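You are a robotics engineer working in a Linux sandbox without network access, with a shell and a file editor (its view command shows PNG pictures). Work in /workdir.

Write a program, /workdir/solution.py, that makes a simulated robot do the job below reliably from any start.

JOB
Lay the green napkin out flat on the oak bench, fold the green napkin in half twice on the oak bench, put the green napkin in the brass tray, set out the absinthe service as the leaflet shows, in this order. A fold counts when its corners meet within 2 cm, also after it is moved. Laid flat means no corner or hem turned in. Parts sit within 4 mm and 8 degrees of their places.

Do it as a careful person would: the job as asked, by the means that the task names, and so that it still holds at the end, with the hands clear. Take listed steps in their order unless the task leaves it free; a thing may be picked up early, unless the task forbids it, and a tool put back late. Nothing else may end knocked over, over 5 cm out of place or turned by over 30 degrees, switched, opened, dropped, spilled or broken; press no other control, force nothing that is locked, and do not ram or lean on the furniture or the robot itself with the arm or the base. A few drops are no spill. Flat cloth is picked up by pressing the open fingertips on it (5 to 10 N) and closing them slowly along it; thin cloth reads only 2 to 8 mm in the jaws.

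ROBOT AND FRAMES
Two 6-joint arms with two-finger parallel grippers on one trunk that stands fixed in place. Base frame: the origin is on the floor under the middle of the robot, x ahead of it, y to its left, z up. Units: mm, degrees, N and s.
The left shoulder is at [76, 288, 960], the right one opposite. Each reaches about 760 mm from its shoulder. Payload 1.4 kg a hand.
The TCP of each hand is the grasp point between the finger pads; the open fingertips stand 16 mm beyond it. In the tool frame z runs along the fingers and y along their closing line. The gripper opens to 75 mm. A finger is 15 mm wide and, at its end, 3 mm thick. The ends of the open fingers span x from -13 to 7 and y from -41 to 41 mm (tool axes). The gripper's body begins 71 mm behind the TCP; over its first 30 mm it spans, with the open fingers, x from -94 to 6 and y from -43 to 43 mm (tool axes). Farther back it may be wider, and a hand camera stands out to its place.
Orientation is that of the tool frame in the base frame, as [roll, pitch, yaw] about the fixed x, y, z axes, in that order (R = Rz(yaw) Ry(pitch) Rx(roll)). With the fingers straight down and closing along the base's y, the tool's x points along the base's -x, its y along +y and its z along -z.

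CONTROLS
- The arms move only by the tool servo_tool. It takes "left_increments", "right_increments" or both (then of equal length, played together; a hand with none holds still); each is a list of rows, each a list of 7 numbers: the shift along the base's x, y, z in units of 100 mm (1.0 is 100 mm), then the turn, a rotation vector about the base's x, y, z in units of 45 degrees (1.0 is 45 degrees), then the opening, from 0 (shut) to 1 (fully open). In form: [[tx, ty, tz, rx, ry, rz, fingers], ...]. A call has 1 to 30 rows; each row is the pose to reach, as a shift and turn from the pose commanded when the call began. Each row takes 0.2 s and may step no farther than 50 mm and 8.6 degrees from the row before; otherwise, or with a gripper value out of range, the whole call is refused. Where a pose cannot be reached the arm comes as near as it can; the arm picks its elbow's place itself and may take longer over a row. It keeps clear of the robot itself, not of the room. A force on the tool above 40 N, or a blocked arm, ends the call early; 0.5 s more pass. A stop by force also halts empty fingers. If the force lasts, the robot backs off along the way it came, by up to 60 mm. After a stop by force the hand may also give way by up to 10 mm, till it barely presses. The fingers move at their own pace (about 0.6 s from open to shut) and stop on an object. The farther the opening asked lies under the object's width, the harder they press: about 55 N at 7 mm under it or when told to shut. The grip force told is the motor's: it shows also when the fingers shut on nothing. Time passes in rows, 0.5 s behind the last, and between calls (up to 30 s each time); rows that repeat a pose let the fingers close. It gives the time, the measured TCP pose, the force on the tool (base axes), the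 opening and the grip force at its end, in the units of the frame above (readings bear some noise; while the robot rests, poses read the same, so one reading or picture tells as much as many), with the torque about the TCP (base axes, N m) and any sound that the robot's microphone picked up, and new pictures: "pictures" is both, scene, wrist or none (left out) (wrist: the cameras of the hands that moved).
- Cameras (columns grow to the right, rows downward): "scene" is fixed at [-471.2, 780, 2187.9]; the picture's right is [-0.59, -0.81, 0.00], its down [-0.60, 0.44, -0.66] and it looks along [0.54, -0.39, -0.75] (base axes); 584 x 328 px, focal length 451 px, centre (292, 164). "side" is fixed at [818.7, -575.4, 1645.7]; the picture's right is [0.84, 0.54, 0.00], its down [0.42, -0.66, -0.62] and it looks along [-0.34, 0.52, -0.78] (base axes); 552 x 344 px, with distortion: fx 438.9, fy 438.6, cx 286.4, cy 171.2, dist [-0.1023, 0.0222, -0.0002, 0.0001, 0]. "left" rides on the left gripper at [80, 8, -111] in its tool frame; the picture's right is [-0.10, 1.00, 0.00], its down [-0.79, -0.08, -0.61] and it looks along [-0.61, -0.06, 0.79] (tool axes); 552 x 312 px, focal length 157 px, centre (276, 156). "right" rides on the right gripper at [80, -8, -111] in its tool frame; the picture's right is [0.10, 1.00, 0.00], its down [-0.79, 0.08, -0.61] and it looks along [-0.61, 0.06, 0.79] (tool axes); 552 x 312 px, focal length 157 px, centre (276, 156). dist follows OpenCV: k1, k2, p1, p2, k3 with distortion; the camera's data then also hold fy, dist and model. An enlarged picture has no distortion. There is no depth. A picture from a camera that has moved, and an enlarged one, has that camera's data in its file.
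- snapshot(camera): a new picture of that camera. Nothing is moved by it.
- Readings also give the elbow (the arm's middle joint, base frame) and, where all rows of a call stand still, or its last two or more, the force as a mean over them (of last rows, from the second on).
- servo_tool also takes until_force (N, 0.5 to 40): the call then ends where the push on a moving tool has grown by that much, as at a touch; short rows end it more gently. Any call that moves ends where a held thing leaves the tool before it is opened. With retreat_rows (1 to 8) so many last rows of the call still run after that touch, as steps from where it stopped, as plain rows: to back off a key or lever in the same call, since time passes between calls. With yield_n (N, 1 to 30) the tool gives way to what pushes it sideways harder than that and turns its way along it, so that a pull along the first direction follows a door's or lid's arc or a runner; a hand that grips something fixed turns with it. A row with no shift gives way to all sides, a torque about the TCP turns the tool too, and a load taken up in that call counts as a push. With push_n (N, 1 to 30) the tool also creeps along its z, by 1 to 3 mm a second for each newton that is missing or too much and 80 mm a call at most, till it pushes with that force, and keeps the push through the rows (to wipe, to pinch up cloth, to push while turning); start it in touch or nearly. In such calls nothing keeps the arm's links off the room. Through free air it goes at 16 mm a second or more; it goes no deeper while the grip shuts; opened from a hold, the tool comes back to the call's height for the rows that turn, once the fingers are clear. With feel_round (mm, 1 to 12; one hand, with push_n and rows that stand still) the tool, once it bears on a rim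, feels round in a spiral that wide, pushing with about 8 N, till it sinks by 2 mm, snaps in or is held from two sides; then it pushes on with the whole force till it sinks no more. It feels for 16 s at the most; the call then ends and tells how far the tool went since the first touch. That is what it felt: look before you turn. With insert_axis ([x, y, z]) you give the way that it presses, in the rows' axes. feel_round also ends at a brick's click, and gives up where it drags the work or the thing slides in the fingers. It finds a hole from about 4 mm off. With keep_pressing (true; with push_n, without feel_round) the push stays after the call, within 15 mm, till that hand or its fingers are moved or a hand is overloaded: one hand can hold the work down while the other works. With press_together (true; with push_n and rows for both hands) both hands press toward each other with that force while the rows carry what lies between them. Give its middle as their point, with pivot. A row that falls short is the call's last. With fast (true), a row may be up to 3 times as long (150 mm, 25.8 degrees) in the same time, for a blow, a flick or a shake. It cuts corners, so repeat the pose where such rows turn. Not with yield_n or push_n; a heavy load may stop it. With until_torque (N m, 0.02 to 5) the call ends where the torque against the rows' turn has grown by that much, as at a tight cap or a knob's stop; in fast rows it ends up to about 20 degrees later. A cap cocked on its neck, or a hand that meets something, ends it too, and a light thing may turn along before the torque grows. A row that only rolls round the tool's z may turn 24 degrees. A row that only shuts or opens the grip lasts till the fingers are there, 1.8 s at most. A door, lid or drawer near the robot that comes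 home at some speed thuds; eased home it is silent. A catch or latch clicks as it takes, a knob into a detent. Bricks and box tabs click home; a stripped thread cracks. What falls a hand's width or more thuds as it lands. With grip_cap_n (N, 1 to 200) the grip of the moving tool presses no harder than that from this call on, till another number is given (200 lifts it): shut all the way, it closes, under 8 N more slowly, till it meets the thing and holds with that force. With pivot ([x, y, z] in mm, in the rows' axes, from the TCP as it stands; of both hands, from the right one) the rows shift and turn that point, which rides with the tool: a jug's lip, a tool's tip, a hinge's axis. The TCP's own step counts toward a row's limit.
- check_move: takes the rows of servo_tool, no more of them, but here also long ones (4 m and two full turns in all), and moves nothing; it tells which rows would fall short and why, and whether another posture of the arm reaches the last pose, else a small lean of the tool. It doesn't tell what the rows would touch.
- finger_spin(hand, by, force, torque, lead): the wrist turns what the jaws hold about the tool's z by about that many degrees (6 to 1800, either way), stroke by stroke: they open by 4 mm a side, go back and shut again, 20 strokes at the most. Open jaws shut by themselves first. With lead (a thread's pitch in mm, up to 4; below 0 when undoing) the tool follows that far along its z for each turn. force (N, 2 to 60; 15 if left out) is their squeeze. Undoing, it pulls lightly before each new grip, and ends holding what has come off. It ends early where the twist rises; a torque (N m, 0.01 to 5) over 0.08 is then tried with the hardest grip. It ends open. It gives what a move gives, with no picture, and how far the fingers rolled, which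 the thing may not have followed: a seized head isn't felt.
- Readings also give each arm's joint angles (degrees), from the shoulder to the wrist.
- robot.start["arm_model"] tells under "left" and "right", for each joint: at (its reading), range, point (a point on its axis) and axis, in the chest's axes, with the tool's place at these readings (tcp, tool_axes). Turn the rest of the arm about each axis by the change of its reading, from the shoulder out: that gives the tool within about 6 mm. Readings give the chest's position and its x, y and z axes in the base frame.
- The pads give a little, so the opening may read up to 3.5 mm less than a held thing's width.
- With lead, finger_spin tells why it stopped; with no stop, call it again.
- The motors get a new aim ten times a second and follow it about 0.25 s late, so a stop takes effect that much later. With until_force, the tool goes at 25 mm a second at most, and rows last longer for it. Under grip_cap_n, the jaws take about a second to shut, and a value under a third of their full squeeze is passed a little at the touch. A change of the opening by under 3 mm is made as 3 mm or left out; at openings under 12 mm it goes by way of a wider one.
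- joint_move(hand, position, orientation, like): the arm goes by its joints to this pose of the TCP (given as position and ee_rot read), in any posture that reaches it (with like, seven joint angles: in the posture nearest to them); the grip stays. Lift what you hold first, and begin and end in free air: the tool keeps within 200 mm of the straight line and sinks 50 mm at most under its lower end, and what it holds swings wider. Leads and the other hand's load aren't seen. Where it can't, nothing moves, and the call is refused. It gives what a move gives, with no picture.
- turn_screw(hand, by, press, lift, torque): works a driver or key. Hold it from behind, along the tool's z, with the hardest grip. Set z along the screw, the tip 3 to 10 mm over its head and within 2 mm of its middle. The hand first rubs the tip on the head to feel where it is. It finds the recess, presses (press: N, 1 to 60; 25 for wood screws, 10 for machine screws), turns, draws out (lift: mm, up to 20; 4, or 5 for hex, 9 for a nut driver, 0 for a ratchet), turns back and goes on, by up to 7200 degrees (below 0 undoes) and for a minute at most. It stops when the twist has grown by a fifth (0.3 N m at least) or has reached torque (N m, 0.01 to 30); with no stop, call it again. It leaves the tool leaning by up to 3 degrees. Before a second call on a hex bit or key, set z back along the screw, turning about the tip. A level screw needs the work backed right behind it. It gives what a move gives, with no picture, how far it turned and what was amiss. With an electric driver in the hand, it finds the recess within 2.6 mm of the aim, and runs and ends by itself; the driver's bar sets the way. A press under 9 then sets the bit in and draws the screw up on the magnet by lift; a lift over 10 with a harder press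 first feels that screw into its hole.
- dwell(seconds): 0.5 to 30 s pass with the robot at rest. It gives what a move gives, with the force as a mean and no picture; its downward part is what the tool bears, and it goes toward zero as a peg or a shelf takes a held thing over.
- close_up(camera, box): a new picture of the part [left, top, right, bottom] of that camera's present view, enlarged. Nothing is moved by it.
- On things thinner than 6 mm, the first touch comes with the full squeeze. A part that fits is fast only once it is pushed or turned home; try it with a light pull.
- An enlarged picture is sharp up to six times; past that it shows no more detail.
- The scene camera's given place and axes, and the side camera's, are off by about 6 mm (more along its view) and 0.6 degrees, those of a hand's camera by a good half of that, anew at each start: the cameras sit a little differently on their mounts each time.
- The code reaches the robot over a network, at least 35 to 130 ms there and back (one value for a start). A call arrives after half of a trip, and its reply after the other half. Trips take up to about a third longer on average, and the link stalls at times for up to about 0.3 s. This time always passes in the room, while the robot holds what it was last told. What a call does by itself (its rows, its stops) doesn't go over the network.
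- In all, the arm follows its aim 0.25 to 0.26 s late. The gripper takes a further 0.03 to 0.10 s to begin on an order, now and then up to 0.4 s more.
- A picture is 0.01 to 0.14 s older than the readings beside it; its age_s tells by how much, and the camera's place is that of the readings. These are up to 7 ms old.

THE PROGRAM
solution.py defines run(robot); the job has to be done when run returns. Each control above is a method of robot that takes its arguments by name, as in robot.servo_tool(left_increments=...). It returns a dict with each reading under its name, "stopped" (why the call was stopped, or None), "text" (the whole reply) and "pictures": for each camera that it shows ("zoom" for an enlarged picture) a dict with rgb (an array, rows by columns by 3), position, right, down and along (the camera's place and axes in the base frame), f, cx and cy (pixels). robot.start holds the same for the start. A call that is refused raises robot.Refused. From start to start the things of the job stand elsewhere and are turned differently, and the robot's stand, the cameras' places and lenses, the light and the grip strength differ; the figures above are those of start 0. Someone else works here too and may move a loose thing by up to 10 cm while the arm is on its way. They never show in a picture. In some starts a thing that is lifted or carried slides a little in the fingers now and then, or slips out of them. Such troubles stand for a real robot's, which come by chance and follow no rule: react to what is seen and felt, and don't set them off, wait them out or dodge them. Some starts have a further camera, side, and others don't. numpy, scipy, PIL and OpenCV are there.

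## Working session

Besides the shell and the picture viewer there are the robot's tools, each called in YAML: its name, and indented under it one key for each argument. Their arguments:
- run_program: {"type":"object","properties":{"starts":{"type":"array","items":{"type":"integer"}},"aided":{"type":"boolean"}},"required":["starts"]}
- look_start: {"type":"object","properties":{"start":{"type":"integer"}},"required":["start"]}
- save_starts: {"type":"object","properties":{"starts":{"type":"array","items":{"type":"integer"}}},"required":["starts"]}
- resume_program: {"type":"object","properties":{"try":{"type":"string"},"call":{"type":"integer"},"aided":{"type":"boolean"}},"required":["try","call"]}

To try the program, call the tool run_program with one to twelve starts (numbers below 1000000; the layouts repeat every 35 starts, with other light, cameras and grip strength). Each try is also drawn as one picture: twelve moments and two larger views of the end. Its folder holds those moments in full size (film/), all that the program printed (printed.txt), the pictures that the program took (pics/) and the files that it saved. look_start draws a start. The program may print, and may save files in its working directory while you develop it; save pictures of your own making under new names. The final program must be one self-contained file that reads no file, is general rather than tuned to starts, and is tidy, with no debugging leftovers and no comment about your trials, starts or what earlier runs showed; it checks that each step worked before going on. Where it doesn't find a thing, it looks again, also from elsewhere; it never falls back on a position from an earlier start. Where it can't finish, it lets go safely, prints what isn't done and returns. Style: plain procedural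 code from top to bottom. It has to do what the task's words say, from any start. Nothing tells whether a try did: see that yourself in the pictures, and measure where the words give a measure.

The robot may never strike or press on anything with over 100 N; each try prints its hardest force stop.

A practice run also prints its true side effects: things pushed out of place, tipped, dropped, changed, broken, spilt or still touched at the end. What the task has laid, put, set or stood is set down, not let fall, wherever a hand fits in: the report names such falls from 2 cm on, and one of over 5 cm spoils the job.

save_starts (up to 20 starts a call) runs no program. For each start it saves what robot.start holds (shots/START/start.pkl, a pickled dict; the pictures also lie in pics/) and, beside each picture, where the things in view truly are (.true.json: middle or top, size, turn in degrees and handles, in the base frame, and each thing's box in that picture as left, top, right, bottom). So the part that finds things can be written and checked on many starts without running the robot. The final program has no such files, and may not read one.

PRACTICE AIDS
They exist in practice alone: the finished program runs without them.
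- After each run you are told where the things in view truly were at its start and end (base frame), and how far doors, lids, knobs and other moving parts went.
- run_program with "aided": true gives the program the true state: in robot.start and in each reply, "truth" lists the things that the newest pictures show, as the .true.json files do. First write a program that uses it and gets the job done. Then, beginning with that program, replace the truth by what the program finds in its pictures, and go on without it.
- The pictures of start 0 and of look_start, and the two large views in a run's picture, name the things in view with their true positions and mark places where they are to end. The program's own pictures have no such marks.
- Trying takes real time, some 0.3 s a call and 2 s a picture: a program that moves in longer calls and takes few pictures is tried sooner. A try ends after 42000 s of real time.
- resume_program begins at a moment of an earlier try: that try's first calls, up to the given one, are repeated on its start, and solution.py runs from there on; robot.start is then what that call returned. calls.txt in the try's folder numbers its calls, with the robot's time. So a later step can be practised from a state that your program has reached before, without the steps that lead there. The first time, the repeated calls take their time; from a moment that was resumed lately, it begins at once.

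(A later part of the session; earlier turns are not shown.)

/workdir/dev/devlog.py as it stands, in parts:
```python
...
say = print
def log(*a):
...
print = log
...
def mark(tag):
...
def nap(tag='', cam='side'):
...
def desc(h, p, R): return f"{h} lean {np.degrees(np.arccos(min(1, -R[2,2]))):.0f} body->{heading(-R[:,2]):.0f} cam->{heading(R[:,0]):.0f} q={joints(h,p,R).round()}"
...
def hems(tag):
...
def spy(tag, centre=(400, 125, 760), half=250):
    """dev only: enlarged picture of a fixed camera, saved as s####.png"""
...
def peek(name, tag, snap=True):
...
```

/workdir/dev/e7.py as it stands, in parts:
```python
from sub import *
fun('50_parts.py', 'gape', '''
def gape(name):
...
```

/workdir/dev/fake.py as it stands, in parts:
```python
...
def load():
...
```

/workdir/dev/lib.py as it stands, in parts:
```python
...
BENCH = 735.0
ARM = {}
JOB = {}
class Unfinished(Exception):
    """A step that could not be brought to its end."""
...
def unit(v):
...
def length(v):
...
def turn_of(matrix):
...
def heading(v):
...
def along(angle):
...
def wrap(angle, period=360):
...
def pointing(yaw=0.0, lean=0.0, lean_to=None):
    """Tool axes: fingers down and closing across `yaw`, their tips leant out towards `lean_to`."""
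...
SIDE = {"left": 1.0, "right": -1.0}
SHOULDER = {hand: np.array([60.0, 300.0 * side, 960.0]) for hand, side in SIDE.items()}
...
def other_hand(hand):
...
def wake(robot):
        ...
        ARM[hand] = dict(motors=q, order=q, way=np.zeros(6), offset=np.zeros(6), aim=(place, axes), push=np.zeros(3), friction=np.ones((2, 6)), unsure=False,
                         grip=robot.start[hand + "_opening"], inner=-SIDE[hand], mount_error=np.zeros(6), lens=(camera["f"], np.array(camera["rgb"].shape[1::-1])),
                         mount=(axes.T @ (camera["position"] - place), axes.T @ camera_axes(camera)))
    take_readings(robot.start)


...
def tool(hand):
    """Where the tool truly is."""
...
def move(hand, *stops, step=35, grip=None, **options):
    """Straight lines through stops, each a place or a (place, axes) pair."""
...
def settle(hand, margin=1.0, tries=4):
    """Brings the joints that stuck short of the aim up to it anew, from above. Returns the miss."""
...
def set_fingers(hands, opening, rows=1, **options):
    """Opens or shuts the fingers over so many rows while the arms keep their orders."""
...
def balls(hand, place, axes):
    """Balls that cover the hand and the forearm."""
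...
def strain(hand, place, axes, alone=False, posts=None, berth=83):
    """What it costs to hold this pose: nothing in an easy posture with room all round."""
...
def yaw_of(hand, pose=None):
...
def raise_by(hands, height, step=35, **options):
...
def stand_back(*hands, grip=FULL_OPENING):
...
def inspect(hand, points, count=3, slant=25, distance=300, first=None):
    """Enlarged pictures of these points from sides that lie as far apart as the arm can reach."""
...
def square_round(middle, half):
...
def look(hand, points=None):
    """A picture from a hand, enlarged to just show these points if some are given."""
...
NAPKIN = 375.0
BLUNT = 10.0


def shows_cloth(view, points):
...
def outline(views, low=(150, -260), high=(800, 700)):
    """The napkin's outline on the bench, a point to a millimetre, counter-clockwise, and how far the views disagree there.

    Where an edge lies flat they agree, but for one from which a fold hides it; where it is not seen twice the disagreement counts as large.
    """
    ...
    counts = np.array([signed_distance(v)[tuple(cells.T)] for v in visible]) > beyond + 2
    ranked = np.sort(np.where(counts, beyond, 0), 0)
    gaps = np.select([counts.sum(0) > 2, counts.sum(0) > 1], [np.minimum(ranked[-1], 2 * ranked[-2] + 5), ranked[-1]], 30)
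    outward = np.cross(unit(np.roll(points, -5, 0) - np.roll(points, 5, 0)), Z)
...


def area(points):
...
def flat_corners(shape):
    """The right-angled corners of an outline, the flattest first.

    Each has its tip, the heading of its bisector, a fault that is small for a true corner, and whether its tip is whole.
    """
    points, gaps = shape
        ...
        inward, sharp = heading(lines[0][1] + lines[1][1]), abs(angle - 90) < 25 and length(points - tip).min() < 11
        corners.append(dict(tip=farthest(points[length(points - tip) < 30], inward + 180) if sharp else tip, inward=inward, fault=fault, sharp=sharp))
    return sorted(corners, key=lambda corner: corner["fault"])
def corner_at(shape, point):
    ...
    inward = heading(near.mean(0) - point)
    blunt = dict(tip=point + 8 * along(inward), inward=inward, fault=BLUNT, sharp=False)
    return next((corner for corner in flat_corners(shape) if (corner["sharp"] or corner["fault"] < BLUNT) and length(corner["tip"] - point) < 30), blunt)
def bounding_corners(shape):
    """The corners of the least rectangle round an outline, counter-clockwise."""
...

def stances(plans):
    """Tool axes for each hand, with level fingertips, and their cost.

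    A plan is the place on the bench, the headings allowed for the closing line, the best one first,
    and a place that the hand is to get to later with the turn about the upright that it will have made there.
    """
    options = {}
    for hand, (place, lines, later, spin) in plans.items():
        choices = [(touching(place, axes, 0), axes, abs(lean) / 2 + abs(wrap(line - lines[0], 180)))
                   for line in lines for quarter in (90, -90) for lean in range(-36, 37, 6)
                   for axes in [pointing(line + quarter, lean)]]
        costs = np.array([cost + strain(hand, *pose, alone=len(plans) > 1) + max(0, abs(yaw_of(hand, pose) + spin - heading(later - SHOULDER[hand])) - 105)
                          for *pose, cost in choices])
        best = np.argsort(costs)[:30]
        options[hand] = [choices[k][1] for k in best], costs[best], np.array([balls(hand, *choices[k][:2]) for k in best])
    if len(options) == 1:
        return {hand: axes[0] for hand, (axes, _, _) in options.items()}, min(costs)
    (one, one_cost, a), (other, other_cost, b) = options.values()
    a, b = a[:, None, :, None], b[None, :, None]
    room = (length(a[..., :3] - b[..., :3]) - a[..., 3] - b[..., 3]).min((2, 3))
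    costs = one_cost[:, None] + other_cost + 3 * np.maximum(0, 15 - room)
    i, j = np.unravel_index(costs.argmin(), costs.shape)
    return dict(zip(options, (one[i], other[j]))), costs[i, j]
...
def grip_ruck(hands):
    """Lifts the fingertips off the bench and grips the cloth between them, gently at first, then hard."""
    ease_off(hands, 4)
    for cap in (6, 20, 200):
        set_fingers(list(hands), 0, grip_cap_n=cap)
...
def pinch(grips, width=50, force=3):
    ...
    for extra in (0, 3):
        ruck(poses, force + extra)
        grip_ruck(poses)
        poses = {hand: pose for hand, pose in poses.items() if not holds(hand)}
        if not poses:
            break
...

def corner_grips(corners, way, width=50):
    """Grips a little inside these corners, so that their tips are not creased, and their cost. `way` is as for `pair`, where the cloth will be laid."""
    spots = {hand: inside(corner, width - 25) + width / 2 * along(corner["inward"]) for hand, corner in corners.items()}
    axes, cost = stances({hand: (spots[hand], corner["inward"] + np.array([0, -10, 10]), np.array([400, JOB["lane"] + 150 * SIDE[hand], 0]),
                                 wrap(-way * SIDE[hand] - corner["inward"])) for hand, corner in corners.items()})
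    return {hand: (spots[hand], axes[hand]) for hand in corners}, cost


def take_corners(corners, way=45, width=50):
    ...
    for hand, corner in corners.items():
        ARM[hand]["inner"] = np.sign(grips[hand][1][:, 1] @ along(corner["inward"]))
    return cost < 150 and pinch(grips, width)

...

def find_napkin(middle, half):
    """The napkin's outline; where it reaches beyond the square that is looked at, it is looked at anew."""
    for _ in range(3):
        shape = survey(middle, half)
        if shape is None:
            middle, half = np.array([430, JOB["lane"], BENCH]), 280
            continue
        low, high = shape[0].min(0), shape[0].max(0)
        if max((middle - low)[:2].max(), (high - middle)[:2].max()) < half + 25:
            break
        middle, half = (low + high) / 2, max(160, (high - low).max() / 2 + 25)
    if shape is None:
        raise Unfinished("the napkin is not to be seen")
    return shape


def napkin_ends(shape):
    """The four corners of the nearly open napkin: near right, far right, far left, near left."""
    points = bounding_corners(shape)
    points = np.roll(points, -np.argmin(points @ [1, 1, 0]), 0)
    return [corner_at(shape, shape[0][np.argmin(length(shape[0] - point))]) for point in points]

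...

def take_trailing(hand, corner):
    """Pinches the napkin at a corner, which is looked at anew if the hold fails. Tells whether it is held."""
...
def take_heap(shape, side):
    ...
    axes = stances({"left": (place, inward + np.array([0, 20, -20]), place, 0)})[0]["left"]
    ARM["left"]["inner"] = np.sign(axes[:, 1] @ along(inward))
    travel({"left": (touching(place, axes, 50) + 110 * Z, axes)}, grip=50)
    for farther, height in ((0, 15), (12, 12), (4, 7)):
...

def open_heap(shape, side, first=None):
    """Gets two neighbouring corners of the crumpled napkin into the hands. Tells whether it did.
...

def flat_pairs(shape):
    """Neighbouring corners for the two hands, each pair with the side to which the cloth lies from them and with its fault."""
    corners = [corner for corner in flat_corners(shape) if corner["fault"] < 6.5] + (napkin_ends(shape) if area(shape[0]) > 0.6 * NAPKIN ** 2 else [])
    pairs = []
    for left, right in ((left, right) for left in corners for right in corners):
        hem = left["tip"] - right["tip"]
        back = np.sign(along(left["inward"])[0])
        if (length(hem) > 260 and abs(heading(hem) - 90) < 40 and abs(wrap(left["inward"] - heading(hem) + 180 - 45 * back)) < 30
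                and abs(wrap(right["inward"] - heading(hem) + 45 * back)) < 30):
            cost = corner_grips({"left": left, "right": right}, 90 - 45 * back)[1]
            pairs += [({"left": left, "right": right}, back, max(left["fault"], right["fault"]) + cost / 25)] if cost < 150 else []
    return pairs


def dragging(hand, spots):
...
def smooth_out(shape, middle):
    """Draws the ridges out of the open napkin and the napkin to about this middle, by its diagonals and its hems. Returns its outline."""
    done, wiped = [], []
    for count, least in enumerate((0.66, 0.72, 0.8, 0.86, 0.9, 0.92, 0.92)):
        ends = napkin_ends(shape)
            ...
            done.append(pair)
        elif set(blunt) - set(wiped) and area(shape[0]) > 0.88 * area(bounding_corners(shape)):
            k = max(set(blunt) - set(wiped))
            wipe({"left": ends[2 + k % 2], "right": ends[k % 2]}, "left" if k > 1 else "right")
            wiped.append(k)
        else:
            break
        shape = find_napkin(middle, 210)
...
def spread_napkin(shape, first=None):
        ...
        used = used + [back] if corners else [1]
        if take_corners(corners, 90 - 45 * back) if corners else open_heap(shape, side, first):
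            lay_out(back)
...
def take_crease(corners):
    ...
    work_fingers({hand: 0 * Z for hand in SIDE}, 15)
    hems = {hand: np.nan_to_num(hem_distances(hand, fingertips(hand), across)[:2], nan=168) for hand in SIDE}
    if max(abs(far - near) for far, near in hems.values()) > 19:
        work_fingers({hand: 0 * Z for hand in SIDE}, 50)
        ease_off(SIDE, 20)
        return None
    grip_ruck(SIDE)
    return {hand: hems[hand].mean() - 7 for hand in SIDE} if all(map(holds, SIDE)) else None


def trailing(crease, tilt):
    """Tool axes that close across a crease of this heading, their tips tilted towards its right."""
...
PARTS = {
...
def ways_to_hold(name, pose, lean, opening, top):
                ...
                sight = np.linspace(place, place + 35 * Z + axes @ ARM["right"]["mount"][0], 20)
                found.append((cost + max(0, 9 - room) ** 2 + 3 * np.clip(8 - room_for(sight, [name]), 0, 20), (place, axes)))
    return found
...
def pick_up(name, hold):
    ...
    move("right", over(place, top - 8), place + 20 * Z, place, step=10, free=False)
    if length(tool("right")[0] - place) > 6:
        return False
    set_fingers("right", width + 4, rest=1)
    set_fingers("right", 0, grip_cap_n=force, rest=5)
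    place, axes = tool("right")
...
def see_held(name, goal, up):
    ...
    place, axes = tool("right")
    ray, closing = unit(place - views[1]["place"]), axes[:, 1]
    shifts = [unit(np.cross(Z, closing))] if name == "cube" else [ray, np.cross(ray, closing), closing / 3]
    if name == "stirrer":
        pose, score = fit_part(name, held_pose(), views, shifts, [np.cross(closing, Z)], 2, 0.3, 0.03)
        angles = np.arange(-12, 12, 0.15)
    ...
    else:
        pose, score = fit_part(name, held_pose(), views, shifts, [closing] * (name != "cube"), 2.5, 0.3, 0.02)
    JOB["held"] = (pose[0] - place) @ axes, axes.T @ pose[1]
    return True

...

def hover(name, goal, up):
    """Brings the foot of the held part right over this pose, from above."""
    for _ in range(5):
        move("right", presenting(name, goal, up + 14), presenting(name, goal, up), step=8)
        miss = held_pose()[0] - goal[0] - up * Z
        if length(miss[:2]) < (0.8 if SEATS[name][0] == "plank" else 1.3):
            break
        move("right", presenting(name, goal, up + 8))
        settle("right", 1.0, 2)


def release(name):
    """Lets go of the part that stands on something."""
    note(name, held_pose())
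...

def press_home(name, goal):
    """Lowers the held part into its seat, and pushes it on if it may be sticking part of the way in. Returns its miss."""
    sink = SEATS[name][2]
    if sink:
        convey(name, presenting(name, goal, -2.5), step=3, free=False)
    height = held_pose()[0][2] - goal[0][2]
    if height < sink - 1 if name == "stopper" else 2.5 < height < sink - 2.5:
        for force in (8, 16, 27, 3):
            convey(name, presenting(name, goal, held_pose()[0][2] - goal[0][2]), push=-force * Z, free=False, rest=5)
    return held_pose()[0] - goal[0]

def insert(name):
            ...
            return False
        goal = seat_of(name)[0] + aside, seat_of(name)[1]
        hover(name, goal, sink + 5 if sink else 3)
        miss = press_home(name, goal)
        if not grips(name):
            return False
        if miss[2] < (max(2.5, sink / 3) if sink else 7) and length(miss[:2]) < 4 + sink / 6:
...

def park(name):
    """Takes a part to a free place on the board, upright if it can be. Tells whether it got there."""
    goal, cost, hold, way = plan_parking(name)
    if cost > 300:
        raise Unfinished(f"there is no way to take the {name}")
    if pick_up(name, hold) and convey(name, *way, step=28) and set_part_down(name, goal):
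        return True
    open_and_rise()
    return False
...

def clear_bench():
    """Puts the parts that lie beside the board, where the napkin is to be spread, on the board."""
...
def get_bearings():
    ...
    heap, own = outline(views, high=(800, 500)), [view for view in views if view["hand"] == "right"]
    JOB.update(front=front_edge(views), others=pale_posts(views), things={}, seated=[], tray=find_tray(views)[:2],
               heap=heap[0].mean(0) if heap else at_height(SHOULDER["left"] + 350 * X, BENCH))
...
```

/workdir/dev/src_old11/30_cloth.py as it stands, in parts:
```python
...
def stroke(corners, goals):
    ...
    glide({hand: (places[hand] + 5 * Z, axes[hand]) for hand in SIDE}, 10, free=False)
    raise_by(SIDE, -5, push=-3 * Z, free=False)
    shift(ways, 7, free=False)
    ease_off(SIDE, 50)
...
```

View /workdir/view/z.png

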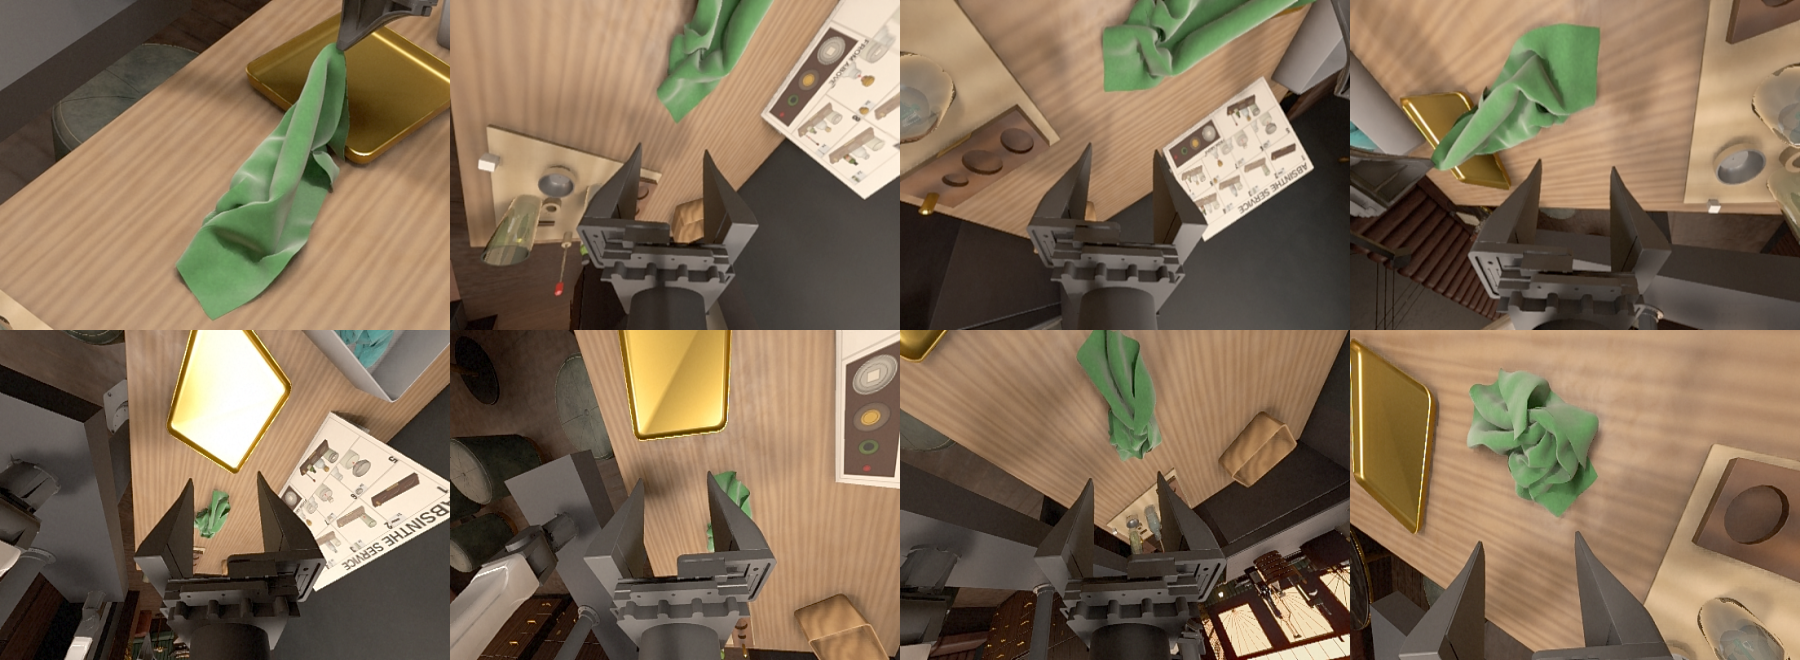

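```bash
cd /workdir/dev; cp -r src src_old12; cat sub.py; cat > e1.py <<'E'
from sub import *
S,C,F,P='25_see_cloth','30_cloth','35_fold','50_parts'
sub(S,'BLUNT = 10.0\n','BLUNT = 10.0\nUNSEEN = 40.0\n')
sub(S,'where it is not seen twice the disagreement counts as large.','where it is not seen twice it counts as UNSEEN.')
sub(S,'''    ranked = np.sort(np.where(counts, beyond, 0), 0)
''','''    ranked = np.sort(np.where(counts, np.minimum(beyond, 30), 0), 0)
''')
sub(S,'ranked[-1]], 30)','ranked[-1]], UNSEEN)')
sub(S,'''    Each has its tip, the heading of its bisector, a fault that is small for a true corner, and whether its tip is whole.
''','''    Each has its tip, the heading of its bisector, a fault that is small for a true corner, whether its tip is whole,
    and by how much a pinch is to be turned from the bisector, away from a hem that soon runs into a fold.
''')
sub(S,'''inward=inward, fault=fault, sharp=sharp))''','''inward=inward, fault=fault, sharp=sharp,
                            askew=14 * np.sign(runs[0] - runs[1]) * (min(runs) < 100)))''')
sub(S,'fault=BLUNT, sharp=False)','fault=BLUNT, sharp=False, askew=0)')

fun(C,'stances','''def stances(plans):
    """Tool axes for each hand, with level fingertips, and their cost.

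    A plan is the place on the bench, the headings allowed for the closing line, the best one first,
    and a place that the hand is to get to later with the turn about the upright that it will have made there.
    """
    options = {hand: ([arm["aim"][1]], np.zeros(1), balls(hand, *arm["aim"])[None]) for hand, arm in ARM.items()}
    for hand, (place, lines, later, spin) in plans.items():
        choices = [(touching(place, axes, 0), axes, abs(lean) / 2 + abs(wrap(line - lines[0], 180)))
                   for line in lines for quarter in (90, -90) for lean in range(-36, 37, 6)
                   for axes in [pointing(line + quarter, lean)]]
        costs = np.array([cost + strain(hand, *pose, alone=True) + max(0, abs(yaw_of(hand, pose) + spin - heading(later - SHOULDER[hand])) - 105)
                          for *pose, cost in choices])
        best = np.argsort(costs)[:40]
        options[hand] = [choices[k][1] for k in best], costs[best], np.array([balls(hand, *choices[k][:2]) for k in best])
    (one, one_cost, a), (other, other_cost, b) = options.values()
    a, b = a[:, None, :, None], b[None, :, None]
    room = (length(a[..., :3] - b[..., :3]) - a[..., 3] - b[..., 3]).min((2, 3))
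    costs = one_cost[:, None] + other_cost + 3 * np.maximum(0, 18 - room) + np.maximum(0, 45 - room) / 2
    i, j = np.unravel_index(costs.argmin(), costs.shape)
    return dict(zip(options, (one[i], other[j]))), costs[i, j]
''')
fun(C,'corner_grips','''def corner_grips(corners, way, width=50):
    """Grips a little inside these corners, so that their tips are not creased, and their cost. `way` is as for `pair`, where the cloth will be laid."""
    lines = {hand: corner["inward"] + corner["askew"] for hand, corner in corners.items()}
    spots = {hand: inside(corner, width - 25) + width / 2 * along(lines[hand]) for hand, corner in corners.items()}
    axes, cost = stances({hand: (spots[hand], lines[hand] + np.array([0, -10, 10]), np.array([400, JOB["lane"] + 150 * SIDE[hand], 0]),
                                 wrap(-way * SIDE[hand] - corner["inward"])) for hand, corner in corners.items()})
    return {hand: (spots[hand], axes[hand]) for hand in corners}, cost
''')
sub(C,'''        ARM[hand]["inner"] = np.sign(grips[hand][1][:, 1] @ along(corner["inward"]))
    return cost''','''        note_hold(hand, grips[hand][1], corner["inward"])
    return cost''')
sub(C,'''    ARM["left"]["inner"] = np.sign(axes[:, 1] @ along(inward))
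''','''    note_hold("left", axes, inward)
''')
fun(C,'facing','''def note_hold(hand, axes, inward):
    """Keeps in mind which finger is on the side of the cloth's body, which lies towards this heading, and how far askew it stands."""
    ARM[hand]["inner"] = np.sign(axes[:, 1] @ along(inward))
    ARM[hand]["askew"] = wrap(heading(axes[:, 1]) - inward, 180)


def facing(hand, way):
    """Upright axes at which the body of the held cloth lies towards this heading, as far as the wrist turns."""
    return pointing(np.clip(yaw_of(hand) + wrap(way + ARM[hand]["askew"] - 90 * ARM[hand]["inner"] - yaw_of(hand)), -120, 120))
''')
sub('10_arm','inner=-SIDE[hand], mount_error=np.zeros(6), lens=(camera["f"], np.array(camera["rgb"].shape[1::-1])),\n                         mount=','inner=-SIDE[hand], askew=0, lens=(camera["f"], np.array(camera["rgb"].shape[1::-1])),\n                         mount_error=np.zeros(6), mount=')
fun(C,'survey','''def survey(middle, half):
    """Pictures that show each quarter of this square, or each half of a small one, from two sides."""
    views = []
    for hand, side in SIDE.items():
        stand_back(other_hand(hand))
        for ahead in (-1, 1) if half > 170 else (0,):
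            views += inspect(hand, square_round(middle + np.array([ahead, side, 0]) * half / 2 * abs(ahead), half * (1 - 0.35 * abs(ahead))), 2, 25, 350)
    return views
''')
fun(C,'find_napkin','''def find_napkin(middle, half):
    """The outline of the napkin in this square or beyond it. What has not been seen of it from two sides is looked at anew."""
    views = survey(middle, half)
    shape = outline(views)
    if shape is None:
        views = survey(np.array([430, JOB["lane"], BENCH]), 280)
        shape = outline(views)
    for _ in range(3):
        unseen = shape[0][shape[1] == UNSEEN] if shape else []
        if len(unseen) < 12:
            break
        spot = unseen[(cdist(unseen, unseen) < 100).sum(1).argmax()]
        hand = "left" if spot[1] > JOB["lane"] - 60 else "right"
        log('   unseen', len(unseen), spot.round())  #dev
        stand_back(other_hand(hand))
        views += inspect(hand, square_round(spot, 130), 2, 25, 330)
        shape = outline(views)
    if shape is None:
        raise Unfinished("the napkin is not to be seen")
    return shape
''')
fun(C,'take_trailing','''def take_layer(hand, corner, way=45):
    """Pinches the napkin at a corner. Returns how many layers the hand got; of more than one it lets go again."""
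    if not take_corners({hand: corner}, way):
        return 0
    if ARM[hand]["opening"] < 2.15:
        return 1
    say('doubled', hand, end=' ')  #dev
    let_go({hand: ARM[hand]["aim"][0]})
    return 2


def beside(corner, side):
    """A place near a corner, to be pinched like one, that lies off the napkin's diagonal and so far in that only the top layer comes up."""
    return dict(corner, tip=corner["tip"] + 58 * along(corner["inward"] + 45 * side) + 30 * along(corner["inward"]), askew=0)


def take_trailing(hand, corner):
    """Pinches one layer of the napkin at a corner, which is looked at anew if the hand comes up empty. Returns the number of layers and the corner."""
    layers = take_layer(hand, corner) if corner else 0
    if corner and not layers:
        tip = corner["tip"]
        corner = trailing_corner(hand, tip, 110, corner["inward"] + 180, lambda point: length(point - tip) < 110)
        layers = take_layer(hand, corner) if corner else 0
    return layers, corner
''')
fun(C,'open_heap','''def take_first_corner(shape, side, first):
    """Draws the napkin out with the left hand, till it ends in a corner that the right hand can take. Tells whether it did.

    The left hand takes it beside the corner `first` or another flat one, or else by its end towards the heading `side`.
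    """
    stand_back("right")
    holds_ = [beside(corner, way) for corner in ([first] if first else flat_corners(shape)[:2]) for way in (1, -1) if first or corner["fault"] < 5 < area(shape[0]) / 6000]
    holds_ = [hold for hold in holds_ if corner_grips({"left": hold}, 90)[1] < 60]
    if not (any(take_layer("left", hold, 90) == 1 for hold in holds_[:2]) or take_heap(shape, side)):
        return False
    low = shape[0][shape[0][:, 1].argmin()] - 30 * X, ((150, 1000), (340, 890))
    high = np.array([380, min(JOB["lane"] - 140, 0), 0]), ((190, 1000), (140, 1220), (0, 1220), (15, 1165), (145, 1100), (350, 880))
    for trail in [low] * (area(shape[0]) < 30000 and not JOB.get('high')) + [high, high]:  #dev
    for trail in [low] * (area(shape[0]) < 30000) + [high, high]:  #fin
        corner = trail_out(*trail)
        if not holds("left"):
            return False
        if corner and (corner["fault"] < 7 or corner["sharp"]) and take_trailing("right", corner)[0] == 1:
            return True
    return take_trailing("right", corner)[0] == 1


def take_second_corner():
    """Stretches the napkin between the hands and lays it down, so that it ends in a corner next to the right hand's. Tells whether the left hand got that."""
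    carry([pair(380, 1080, 280)])
    apart = stretch(380, 1080, 280) - 15
    nap(f'taut {apart:.0f}')  #dev
    if not all(map(holds, SIDE)):
        return False
    near = max(JOB["front"] + 80, 255)
    carry([pair(near + way, z, apart) for way, z in ((0, 1080), (10, 1035), (140, 970), (295, 790))], 25)
    set_fingers("left", 60)
    raise_by(["left"], 90)
    spy('triangle', (420, JOB['lane'], 760), 290); mark('triangle')  #dev
    layers, corner = take_trailing("left", trailing_corner("left", (near + 70, JOB["lane"] - 50), 150, 180,
                                                           lambda tip: tip[0] < near + 200 and 170 < length(tip - fingertips("right")) < 350))
    if layers > 1:
        take_corners({"left": dict(corner, tip=corner["tip"] + 50 * along(corner["inward"]))})
    return all(map(holds, SIDE))
''')
fun(C,'flat_pairs','''def flat_pairs(shape):
    """Neighbouring corners for the two hands, each pair with the side to which the cloth lies from them and with its fault."""
    corners, pairs = [corner for corner in flat_corners(shape) if corner["fault"] < 6.5], []
    if area(shape[0]) > 0.78 * NAPKIN ** 2:
        corners += [end for end in napkin_ends(shape) if end["sharp"] or length(bounding_corners(shape) - end["tip"]).min() < 50]
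    for left, right in ((left, right) for left in corners for right in corners):
        hem = left["tip"] - right["tip"]
        back = np.sign(along(left["inward"])[0])
        if (280 < length(hem) < NAPKIN + 15 and abs(heading(hem) - 90) < 40 and abs(wrap(left["inward"] - heading(hem) + 180 - 45 * back)) < 30
                and abs(wrap(right["inward"] - heading(hem) + 45 * back)) < 30):
            cost = corner_grips({"left": left, "right": right}, 90 - 45 * back)[1]
            pairs += [({"left": left, "right": right}, back, max(left["fault"], right["fault"]) + cost / 25)] if cost < 150 else []
    return pairs
''')
fun(C,'wipe','')
sub(C,'''        elif set(blunt) - set(wiped) and area(shape[0]) > 0.88 * area(bounding_corners(shape)):
            k = max(set(blunt) - set(wiped))
            wipe({"left": ends[2 + k % 2], "right": ends[k % 2]}, "left" if k > 1 else "right")
            wiped.append(k)
            say('wipe', end=' ')  #dev
''','')
sub(C,'done, wiped = [], []','done = []')
sub(C,'(0.66, 0.72, 0.8, 0.86, 0.9, 0.92, 0.92)','(0.66, 0.72, 0.8, 0.86, 0.92, 0.96, 0.96)')
sub(C,'else open_heap(shape, side, first):','else take_first_corner(shape, side, first) and take_second_corner():')
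E
python e1.py; cat mk.sh fin.sh; grep -n "press_on\|forces" src/*.py
```

```text
def sub(f,a,b,n=1):
    f='/workdir/dev/'+('src/' if f[0].isdigit() else '')+f; s=open(f).read(); assert a in s,(f,a); open(f,'w').write(s.replace(a,b) if n==0 else s.replace(a,b,n))
def fun(f,name,new):
    """replace a top-level function"""
    import re
    f='/workdir/dev/'+('src/' if f[0].isdigit() else '')+f; s=open(f).read(); m=re.search(r'^def '+name+r'\(.*?(?=\n\n\n|\n*\Z)',s,re.S|re.M); assert m,name
    open(f,'w').write(s[:m.start()]+new.strip('\n')+s[m.end():] if new else s[:m.start()]+s[m.end():].lstrip('\n'))
#!/bin/bash
# dev build: src/*.py + devlog.py + main(robot) from stdin -> solution.py ; also lib.py for offline use
cd /workdir/dev; cat src/*.py | grep -v '#dev$' > lib.py; cat src/*.py devlog.py - > /workdir/solution.py; python3 -m py_compile /workdir/solution.py lib.py
python3 chk.py ../solution.py
grep -o '^def [a-z_]*' /workdir/solution.py | sort | uniq -d | grep -v -E ' (view_of|outline|restore|run)$'
#!/bin/bash
# final build
cd /workdir/dev; cat src/*.py | grep -v '#dev$' | python3 -c "
import sys,re
t=sys.stdin.read()
t=re.sub(r'\n+(# -{20})', r'\n\n\n\1', t); t=re.sub(r'\n{4,}', '\n\n\n', t)
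sys.stdout.write(t.strip()+'\n')" > /workdir/solution.py; python3 -m py_compile /workdir/solution.py; python3 chk.py ../solution.py; wc /workdir/solution.py
src/30_cloth.py:398:def press_on(spots, ways, backs, forces):
src/30_cloth.py:409:    for force in set(forces.values()):
src/30_cloth.py:410:        raise_by([hand for hand in SIDE if forces[hand] == force], -5, push=-force * Z, free=False)
src/30_cloth.py:418:    if not any(press_on({hand: inside(corner, deeper + (20 if corner["sharp"] else 35)) for hand, corner in corners.items()}, ways, backs, dict.fromkeys(SIDE, 3))
src/30_cloth.py:437:    if press_on(spots, ways, dict.fromkeys(SIDE, 0 * Z), {hand: 1.5, other_hand(hand): 6}):Traceback (most recent call last):
  File "/workdir/dev/e1.py", line 3, in <module>
    sub(S,'BLUNT = 10.0\n','BLUNT = 10.0\nUNSEEN = 40.0\n')
    ~~~^^^^^^^^^^^^^^^^^^^^^^^^^^^^^^^^^^^^^^^^^^^^^^^^^^^^
  File "/workdir/dev/sub.py", line 2, in sub
    f='/workdir/dev/'+('src/' if f[0].isdigit() else '')+f; s=open(f).read(); assert a in s,(f,a); open(f,'w').write(s.replace(a,b) if n==0 else s.replace(a,b,n))
                                                              ~~~~^^^
FileNotFoundError: [Errno 2] No such file or directory: '/workdir/dev/src/25_see_cloth'
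```

```bash
cd /workdir/dev; sed -i "s/+f; s=open/+f+('' if f.endswith('.py') else '.py'); s=open/" sub.py; python e1.py; cat > e2.py <<'E'
from sub import *
S,C,F,P='25_see_cloth','30_cloth','35_fold','50_parts'
fun(C,'take_first_corner','''def take_first_corner(shape, side, first):
    """Draws the napkin out with the left hand, till it ends in a corner that the right hand can take. Tells whether it did.

    The left hand takes it beside the corner `first` or another flat one, or else by its end towards the heading `side`.
    A tight heap is first drawn out low, so that its undermost corner stays flat.
    """
    heap = area(shape[0]) < 0.21 * NAPKIN ** 2
    corners = [first] if first else [corner for corner in flat_corners(shape)[:3] if corner["fault"] < 5 and not heap]
    places = [place for way in (1, -1) for corner in corners for place in [beside(corner, way)] if corner_grips({"left": place}, 90)[1] < 60]
    stand_back("right")
    if not (any(take_layer("left", place, 90) == 1 for place in places[:2]) or take_heap(shape, side)):
        return False
    low = shape[0][shape[0][:, 1].argmin()] - 30 * X, ((150, 1000), (340, 890))
    high = np.array([380, min(JOB["lane"] - 140, 0), 0]), ((190, 1000), (140, 1220), (0, 1220), (15, 1165), (145, 1100), (350, 880))
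    heap = heap and not JOB.get('high')  #dev
    for trail in [low] * heap + [high, high]:
        corner = trail_out(*trail)
        if not holds("left"):
            return False
        if corner and (corner["fault"] < 7 or corner["sharp"]) and take_trailing("right", corner)[0] == 1:
            return True
    return take_trailing("right", corner)[0] == 1
''')
sub(C,'def press_on(spots, ways, backs, forces):','def press_on(spots, ways, backs):')
sub(C,'''    for force in set(forces.values()):
        raise_by([hand for hand in SIDE if forces[hand] == force], -5, push=-force * Z, free=False)
''','''    raise_by(SIDE, -5, push=-3 * Z, free=False)
''')
sub(C,', ways, backs, dict.fromkeys(SIDE, 3))',', ways, backs)')
sub(C,'''        ruck(poses, force + extra)
        grip_ruck(poses)
''','''        ruck(poses, force + extra)
        jaws(poses, 'ruck')  #dev
        grip_ruck(poses)
''')
sub(C,'''    ease_off(hands, 4)
    for cap''','''    if JOB.get('pressed') and not JOB.get('folding'): set_fingers(list(hands), 0, grip_cap_n=6, rest=6)  #dev
    ease_off(hands, 4)
    jaws(hands, 'eased')  #dev
    for cap''')
sub(F,'''    hems = {hand: np.nan_to_num(hem_distances(hand, fingertips(hand), across)[:2], nan=168) for hand in SIDE}
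    log('   moved', ((nap('rucked') - t0) @ ahead).round()); say('ruck', [int(a - b) for a, b in hems.values()], end='; ')  #dev
    if max(abs(far - near) for far, near in hems.values()) > 19:
        work_fingers({hand: 0 * Z for hand in SIDE}, 50)
        ease_off(SIDE, 20)
        return None
    grip_ruck(SIDE)
    log('   moved', ((nap('pinched') - t0) @ ahead).round(), [ARM[h]['opening'] for h in SIDE]); mark('pinched')  #dev
    return {hand: hems[hand].mean() - 7 for hand in SIDE} if all(map(holds, SIDE)) else None
''','''    hanging = {hand: np.nan_to_num(np.mean(hem_distances(hand, fingertips(hand), across)[:2]), nan=168) - 7 for hand in SIDE}
    log('   moved', ((nap('rucked') - t0) @ ahead).round()); JOB['folding'] = True  #dev
    grip_ruck(SIDE)
    uneven = np.nan_to_num([np.subtract(*hem_distances(hand, fingertips(hand), across)[:2]) for hand in SIDE])
    log('   moved', ((nap('pinched') - t0) @ ahead).round(), [ARM[h]['opening'] for h in SIDE]); mark('pinched'); say('ruck', uneven.astype(int), end='; '); JOB['folding'] = False  #dev
    if all(map(holds, SIDE)) and abs(uneven).max() < 14:
        return hanging
    set_down({hand: (ARM[hand]["aim"][0] - 12 * Z, axes[hand]) for hand in SIDE}, 3)
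    work_fingers({hand: 0 * Z for hand in SIDE}, 60)
    ease_off(SIDE, 20)
    return None
''')
fun(P,'hover','''def hover(name, goal, up):
    """Brings the foot of the held part right over this pose, from above. Returns the pose that it aimed at for that."""
    aim = goal
    for margin in (0.8, 0.8, 0.8, 0.9, 1.0, 1.2, 1.5, np.inf):
        move("right", presenting(name, aim, up + 14), presenting(name, aim, up), step=8)
        miss = (held_pose()[0] - goal[0]) * [1, 1, 0]
        log('   hover', miss.round(1), round(tilt_of(held_pose()), 1))  #dev
        if length(miss) < margin + 0.5 * (SEATS[name][0] != "plank"):
            return aim
        aim = aim[0] - np.clip(0.3 * miss, -0.6, 0.6), aim[1]
        move("right", presenting(name, aim, up + 8))
        settle("right", 1.0, 2)
''')
sub(P,'''def press_home(name, goal):
    """Lowers the held part into its seat, and pushes it on if it may be sticking part of the way in. Returns its miss."""
    sink = SEATS[name][2]
    if sink:
        convey(name, presenting(name, goal, -2.5), step=3, free=False)
    height = held_pose()[0][2] - goal[0][2]
    if height < sink - 1 if name == "stopper" else 2.5 < height < sink - 2.5:
''','''def press_home(name, goal):
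    """Lowers the held part into its seat, and pushes it on if it may be sticking part of the way in. Returns its miss."""
    sink = SEATS[name][2]
    aim = hover(name, goal, sink + 5 if sink else 3)
    peek(name, 'hover')  #dev
    if sink:
        convey(name, presenting(name, aim, -2.5), step=3, free=False)
    *aside, height = held_pose()[0] - goal[0]
    if height < sink - 1 if name == "stopper" else 2.5 < height < sink - 2.5 and length(aside) < 3.5:
''')
sub(P,'''        goal = seat_of(name)[0] + aside, seat_of(name)[1]
        hover(name, goal, sink + 5 if sink else 3)
        peek(name, 'hover')  #dev
        miss = press_home(name, goal)
''','''        miss = press_home(name, (seat_of(name)[0] + aside, seat_of(name)[1]))
''')
sub(P,'''    ray, closing = unit(place - views[1]["place"]), axes[:, 1]
    shifts = [unit(np.cross(Z, closing))] if name == "cube" else [ray, np.cross(ray, closing), closing / 3]
''','''    ray, closing = unit(place - views[1]["place"]), axes[:, 1]
    shifts = [unit(np.cross(Z, closing))] if name == "cube" else [ray, np.cross(ray, closing), closing / 3]
    views[0]['prior'] = held_pose(); keep_views(name, views)  #dev
''')
open('devlog.py','a').write('''def jaws(hands, tag):
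    for h in hands:
        if not JOB.get('jaws'): return
        im = look(h, box_round([fingertips(h)], 42))['rgb']; im = (255 * (im / 255.) ** .7).astype(np.uint8)
        cv2.putText(im, f"{JOB['robot'].n} {h[0]} {tag} F{JOB['reply'][h + '_force'][2]}", (3, 26), 0, .9, (255, 255, 0), 2); cv2.imwrite(f"j{JOB['robot'].n:04d}.jpg", im[..., ::-1])
def keep_views(name, views):
    pass
''')
E
python e2.py; sed -n 150,175p src/40_see_parts.py; grep -h "^   held" ../runs/099*/dev.txt ../runs/100*/dev.txt | wc -l; python - <<'E'
import glob,re,numpy as np
np.set_printoptions(precision=1,suppress=True,linewidth=200)
R={}
for f in sorted(glob.glob('/workdir/runs/099*/dev.txt')+glob.glob('/workdir/runs/100*/dev.txt')):
    T=open(f).read()
    for m in re.finditer(r'shut #[^\n]*\n   held \[([^\]]*)\] ([\d.]+) \[([^\]]*)\] t(\d+)/(\d+)\n   base [^\n]*? \[([^\]]*)\] t[^\n]*\n(?:   hover \[([^\]]*)\][^\n]*\n)+   TRUE (\w+) hover \[([^\]]*)\]',T):
        a=lambda k:np.array(m[k].split(),float)
        R.setdefault(m[8],[]).append(np.r_[a(1),float(m[2]),a(9)[:2],int(f[-11:-8])])
for n,v in R.items():
    v=np.array(v); print(n,len(v),'change mean',v[:,:3].mean(0),'sd',v[:,:3].std(0),'true hover rms',np.sqrt((v[:,4:6]**2).mean(0)), 'big',v[(abs(v[:,:3]).max(1)>3)|(abs(v[:,4:6]).max(1)>2)].tolist())
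E
```

```text
        for _ in range(5):
            feet, axes = changed(name, pose, changes @ freedoms)
            scores = scorer(feet, axes)
            best = np.argmax(scores - stay * np.log1p((total + changes) ** 2 / 4).sum(1))
            pose, total = (feet[best], axes[best]), total + changes[best]
            if best == 0:
                break
    return pose, scores[best]


def refit(name, pose, views, reach=4.0, finest=0.4, tilting=True):
    """Fits a loose part by all the shifts and turns that change its looks."""
    ray = unit(sum(unit(view["place"] - pose[0] - PARTS[name]["hold"] * pose[1][:, 2]) for view in views))
    across = unit(np.cross(ray, X))
    return fit_part(name, pose, views, [1.5 * ray, across, np.cross(ray, across)], pose[1].T[np.array([tilting, tilting, "box" in PARTS[name]])], reach, finest)


def tint_scores(name, points, views):
    """How much more like the part's spot of colour the views look at these points than round them."""
    _, radius, tint, spread = SPOTS[name]
    total, count = np.zeros(points.shape[:-1]), np.zeros(points.shape[:-1])
    for view in views:
        shown = seen(view, points) & (length(points - view["place"]) < 560)
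        if shown.any():
            tone = tones(blur(view["rgb"], 0.7)) - JOB["bench"][view["hand"]]
            like = np.exp(-(((tone - tint) / spread) ** 2).sum(2))
199
glass 23 change mean [-1.2  0.1  1.2] sd [0.9 0.2 1.3] true hover rms [1.6 1.1] big [[-1.6, 0.1, 2.1, 0.49, 1.0, -3.0, 342.0], [-3.7, 0.3, 6.1, 0.49, -6.0, 0.0, 353.0]]
carafe 20 change mean [-0.2 -0.   0.5] sd [1.3 0.2 0.5] true hover rms [1.1 0.9] big [[4.6, -0.3, -0.2, 0.43, -2.0, 0.0, 318.0], [0.5, 0.1, 0.2, 0.5, -3.0, 2.0, 354.0]]
miniature 20 change mean [-0.3 -0.1 -0. ] sd [0.5 0.3 0.4] true hover rms [0.9 1. ] big []
bowl 18 change mean [-0.2 -0.   0.5] sd [0.6 0.2 1. ] true hover rms [0.7 0.8] big []
cube 18 change mean [-0.4  0.   0.1] sd [0.8 0.  0.3] true hover rms [1.5 0.7] big [[1.1, -0.0, -0.6, 0.4, 3.0, 1.0, 355.0], [0.6, 0.0, -0.4, 0.42, 4.0, 1.0, 357.0]]
stopper 18 change mean [-1.1  0.   1.6] sd [0.8 0.2 1.1] true hover rms [1.2 1. ] big [[-3.0, 0.1, 4.4, 0.58, 0.0, 1.0, 333.0], [-0.3, 0.0, 0.5, 0.69, 4.0, 1.0, 334.0], [-2.2, 0.0, 2.9, 0.48, -1.0, 3.0, 354.0], [-1.4, 0.2, 3.6, 0.53, 0.0, 0.0, 355.0]]
```

```bash
cd /workdir/dev; cat > e3.py <<'E'
from sub import *
S,C,F,P='25_see_cloth','30_cloth','35_fold','50_parts'
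sub(P,'''    ray, closing = unit(place - views[1]["place"]), axes[:, 1]
    shifts = [unit(np.cross(Z, closing))] if name == "cube" else [ray, np.cross(ray, closing), closing / 3]
    views[0]['prior'] = held_pose(); keep_views(name, views)  #dev
''','''    closing = axes[:, 1]
    shifts = [np.cross(Z, closing)] if name == "cube" else [Z, np.cross(Z, closing) / 2, closing / 3]
''')
sub(P,'''    else:
        pose, score = fit_part(name, held_pose(), views, shifts, [closing] * (name != "cube"), 2.5, 0.3, 0.02)
''','''    else:
        fits = [fit_part(name, changed(name, held_pose(), np.r_[0 * Z, swung * closing]), views, shifts, [closing] * (name != "cube"), 2.5, 0.3, 0.02)
                for swung in ([0] if name == "cube" else [0, -11, 11])]
        pose, score = max(fits, key=lambda fit: fit[1] + 0.05 * (fit is fits[0]))
''')
sub(P,'''    if length(tool("right")[0] - place) > 6:
        return False
''','''    if length(tool("right")[0] - place) > 6:
        JOB["blocked"].append(hold)
        return False
''')
sub(P,'''                found.append((cost + max(0, 9 - room)''','''                cost += 80 * sum(length(place - where) < 15 and length(turn_of(axes @ turned.T)) < 8 for where, turned in JOB["blocked"])
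                found.append((cost + max(0, 9 - room)''')
sub('60_run','seated=[], ','seated=[], blocked=[], ')
fun(P,'park','''def park(name):
    """Takes a part to a free place on the board, upright if it can be. Tells whether there was a way to try."""
    goal, cost, hold, way = plan_parking(name)
    log('== park', name, round(min(cost, 999)), *([goal[0].round(), round(tilt_of(goal)), desc('right', *hold), desc('right', *way[1])] if hold else []))  #dev
    if cost < 300 and not (pick_up(name, hold) and convey(name, *way, step=28) and set_part_down(name, goal)):
        open_and_rise()
    return cost < 300
''')
sub(P,'''        park(name)
        return False
    if pick_up''','''        if not park(name):
            raise Unfinished(f"there is no way to take the {name}")
        return False
    if pick_up''')
fun(P,'clear_bench','''def in_the_way(name, margin=0):
    """Tells whether a part lies beside the board, where the napkin is to be spread, or the cube so near the plank that it would be hemmed in."""
    points, (foot, axes) = skin(name, JOB["things"][name]), JOB["things"]["board"]
    plank = (points - JOB["things"]["plank"][0]) @ JOB["things"]["plank"][1]
    return ((points - foot) @ axes)[:, 0].min() < margin - 140 or name == "cube" and depth_in(PARTS["plank"], plank).max() > -22 - margin


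def clear_bench():
    """Puts the parts that are in the way on free places of the board."""
    for name in SEATS:
        for _ in range(4):
            if name in JOB["things"] and name not in ("glass", "carafe") and not in_the_way(name, 10):
                break
            locate(name)
            note(name, squared(name, JOB["things"][name]))
            if not (in_the_way(name) and park(name)):
                break
''')
E
python e3.py; sed -i '/^def keep_views/,+1d' devlog.py; cat t_dry.py; cat fake.py | head -70; python - <<'E'
import json,glob,numpy as np
for s in range(35):
    f=glob.glob(f'/workdir/shots/{s}/pics/*scene*.true.json')
    if not f: continue
    T=json.load(open(f[0])); T=T if isinstance(T,list) else T.get('things',T)
    T={t['name']:t for t in T}
    if 'absinthe sugar cube' not in T: continue
    c,p=T['absinthe sugar cube'],T['walnut serving plank']; a=np.radians(p['yaw']); d=np.array(c['centre'][:2])-p['centre'][:2]
    l=np.abs([d@[np.cos(a),np.sin(a)],d@[-np.sin(a),np.cos(a)]])-[115,40]
    print(s,int(np.hypot(*np.maximum(l,0))-8),end='; ')
E
```

```text
import sys, fake, numpy as np
S = fake.load()
def poly(c):
    c = np.array([[*p, 736.] for p in c]); P = np.concatenate([np.linspace(a, b, int(np.linalg.norm(b - a)), endpoint=False) for a, b in zip(c, np.roll(c, -1, 0))]); return P, np.zeros(len(P))
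for n in map(int, sys.argv[1:]):
    print('=== layout', n); r = S.Logged(fake.Robot(S, n)); S.wake(r); J = S.JOB; T = r.truth; J['limit'] = 1e9
    J['front'] = T['oak bench']['top'][0] - 400 if 'top' in T['oak bench'] else T['oak bench']['centre'][0] - 400
    J['posts'] = [(x, y, a + 8, z) for x, y, a, z in S.truth_posts()]; J['lane'] = lane = max(T['absinthe board']['centre'][1] + 373, T['walnut serving plank']['centre'][1] + 355)
    c1 = np.array(T['green napkin']['own_corners'][1]); heap = poly(c1[:2] + np.array([[60 * np.sin(a), 115 - 115 * np.cos(a)] for a in np.arange(0, 6.2, .5)]))
    sq = lambda x0, x1, dy: poly([(x0, lane - 187 + dy), (x1, lane - 187 + dy), (x1, lane + 187 + dy), (x0, lane + 187 + dy)])
    shapes = [heap, heap, sq(235, 570, -25), sq(240, 590, -10), poly([(245,lane-185),(615,lane-185),(615,lane+185),(400,lane+160),(245,lane+185)]), poly([(245,lane-185),(615,lane-185),(595,lane+20),(615,lane+185),(245,lane+185)]), poly([(245,lane-185),(615,lane-185),(615,lane+140),(570,lane+185),(245,lane+185)]), poly([(290,lane-185),(615,lane-185),(615,lane+185),(245,lane+185),(245,lane-140)]), sq(280, 620, 10), sq(260, 620, 0), sq(245, 619, 0), sq(245, 619, 0), sq(245, 619, 0)]; r._r.limit = -12
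    S.find_napkin = lambda m, h: (S.survey(m, h), shapes.pop(0))[1]; S.outline = lambda *a, **k: None
    cs = [(c1, 90, 10), ((390, 60, 736), 90, 10), (c1 + (0, 20, 0), 100, 3), ((300, lane - 60, 736), 10, 3)]
    def tc(h, m, half, way, fits):
        S.inspect(h, S.square_round(m, half)); p, i, f = cs.pop(0); p = np.array(p, float); assert fits(p), p; return dict(tip=p, inward=i, fault=f, sharp=f<9)
    S.stretch = lambda x, z, a, most=0: (S.carry([S.pair(x, z, a + 105 * (z > 1100) + 10, 70)]), a + 105 * (z > 1100))[1]
    S.trailing_corner = tc; S.stand_back('left', 'right')
    S.spread_napkin(S.find_napkin(heap[0].mean(0), 160)); print()
    S.tuck_in(np.array([[330,540,736],[505,470,736],[430,305,736],[260,370,736.]]), np.array([413,453,757.]), 0.5)
    S.hem_distances = lambda h, s, a: (171, 163, 16); S.outline = lambda *a, **k: sq(330, 505, 0); S.find_napkin = lambda *a: None; S.fold_twice(sq(245, 619, 0))
"""kinematic dry run: S = fake.load(); r = fake.Robot(S, n)"""
import numpy as np, types, os, common, traceback
from scipy.spatial.transform import Rotation
def load():
    os.makedirs('/tmp/dry', exist_ok=True); os.chdir('/tmp/dry'); os.system('rm -f /tmp/dry/*')
    S = types.ModuleType('S'); exec(compile(open('/workdir/solution.py').read(), '/workdir/solution.py', 'exec'), S.__dict__); return S
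class Robot:
    Refused = ValueError
    def __init__(s, S, n):
        s.S = S; s.start = common.start(n); s.start['truth'] = list(common.truth(n).values()); s.t = 0
        s.pose = {h: S.read_pose(h, s.start) for h in S.SIDE}; s.open = {h: 75. for h in S.SIDE}; s.thick = {h: 2. for h in S.SIDE}; s.limit = 0
    def reply(s, **kw):
        r = dict(t=round(s.t), stopped=None, text='', pictures={}); r.update(kw)
        for h, (p, R) in s.pose.items():
            r.update({h + '_position': p.tolist(), h + '_ee_rot': Rotation.from_matrix(R).as_euler('xyz', True).tolist(), h + '_joint angles': np.insert(s.S.joints(h, p, R), 2, 0).tolist(),
                      h + '_opening': max(s.thick[h], s.open[h]), h + '_gripper_force': 55 * (s.open[h] < s.thick[h]), h + '_force': [0, 0, 0], h + '_ft_torque': [0, 0, 0]})
        return r
    def servo_tool(s, **kw):
        S = s.S; p0 = dict(s.pose); hs = [h for h in S.SIDE if h + '_increments' in kw]; room = lee = 99
        for k in range(len(kw[hs[0] + '_increments'])):
            s.t += .2
            for h in hs:
                row = np.array(kw[h + '_increments'][k]); s.pose[h] = p0[h][0] + 100 * row[:3], S.turn(45 * row[3:6]) @ p0[h][1]; s.open[h] = 75 * row[6]; lee = min(lee, S.leeway(h, *s.pose[h]))
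            room = min(room, S.clearance(s.pose))
        if room < s.limit or lee < 1.2: print(f'   ! room {room:.0f} leeway {lee:.0f}', hs, '<'.join(f.name + ':' + str(f.lineno) for f in traceback.extract_stack()[::-1][5:9]), {h: s.pose[h][0].round() for h in hs})
        return s.reply()
    def check_move(s, **kw): return s.reply()
    def dwell(s, **kw): return s.reply()
    def snapshot(s, camera, name=None): return s.reply(pictures={name or camera: dict(rgb=np.zeros((312, 552, 3), np.uint8), f=156.8, cx=276, cy=156, position=[0, 0, 0])})
    def close_up(s, camera, box): return s.snapshot(camera, 'zoom')
0 164; 1 20; 2 209; 3 204; 4 105; 5 176; 6 214; 7 139; 8 43; 9 228; 10 160; 11 33; 12 86; 13 210; 14 208; 15 232; 16 164; 17 60; 18 250; 19 113; 20 198; 21 48; 22 96; 23 197; 24 229; 25 136; 26 144; 27 115; 28 216; 29 127; 30 227; 31 221; 32 37; 33 39; 34 242; 
```

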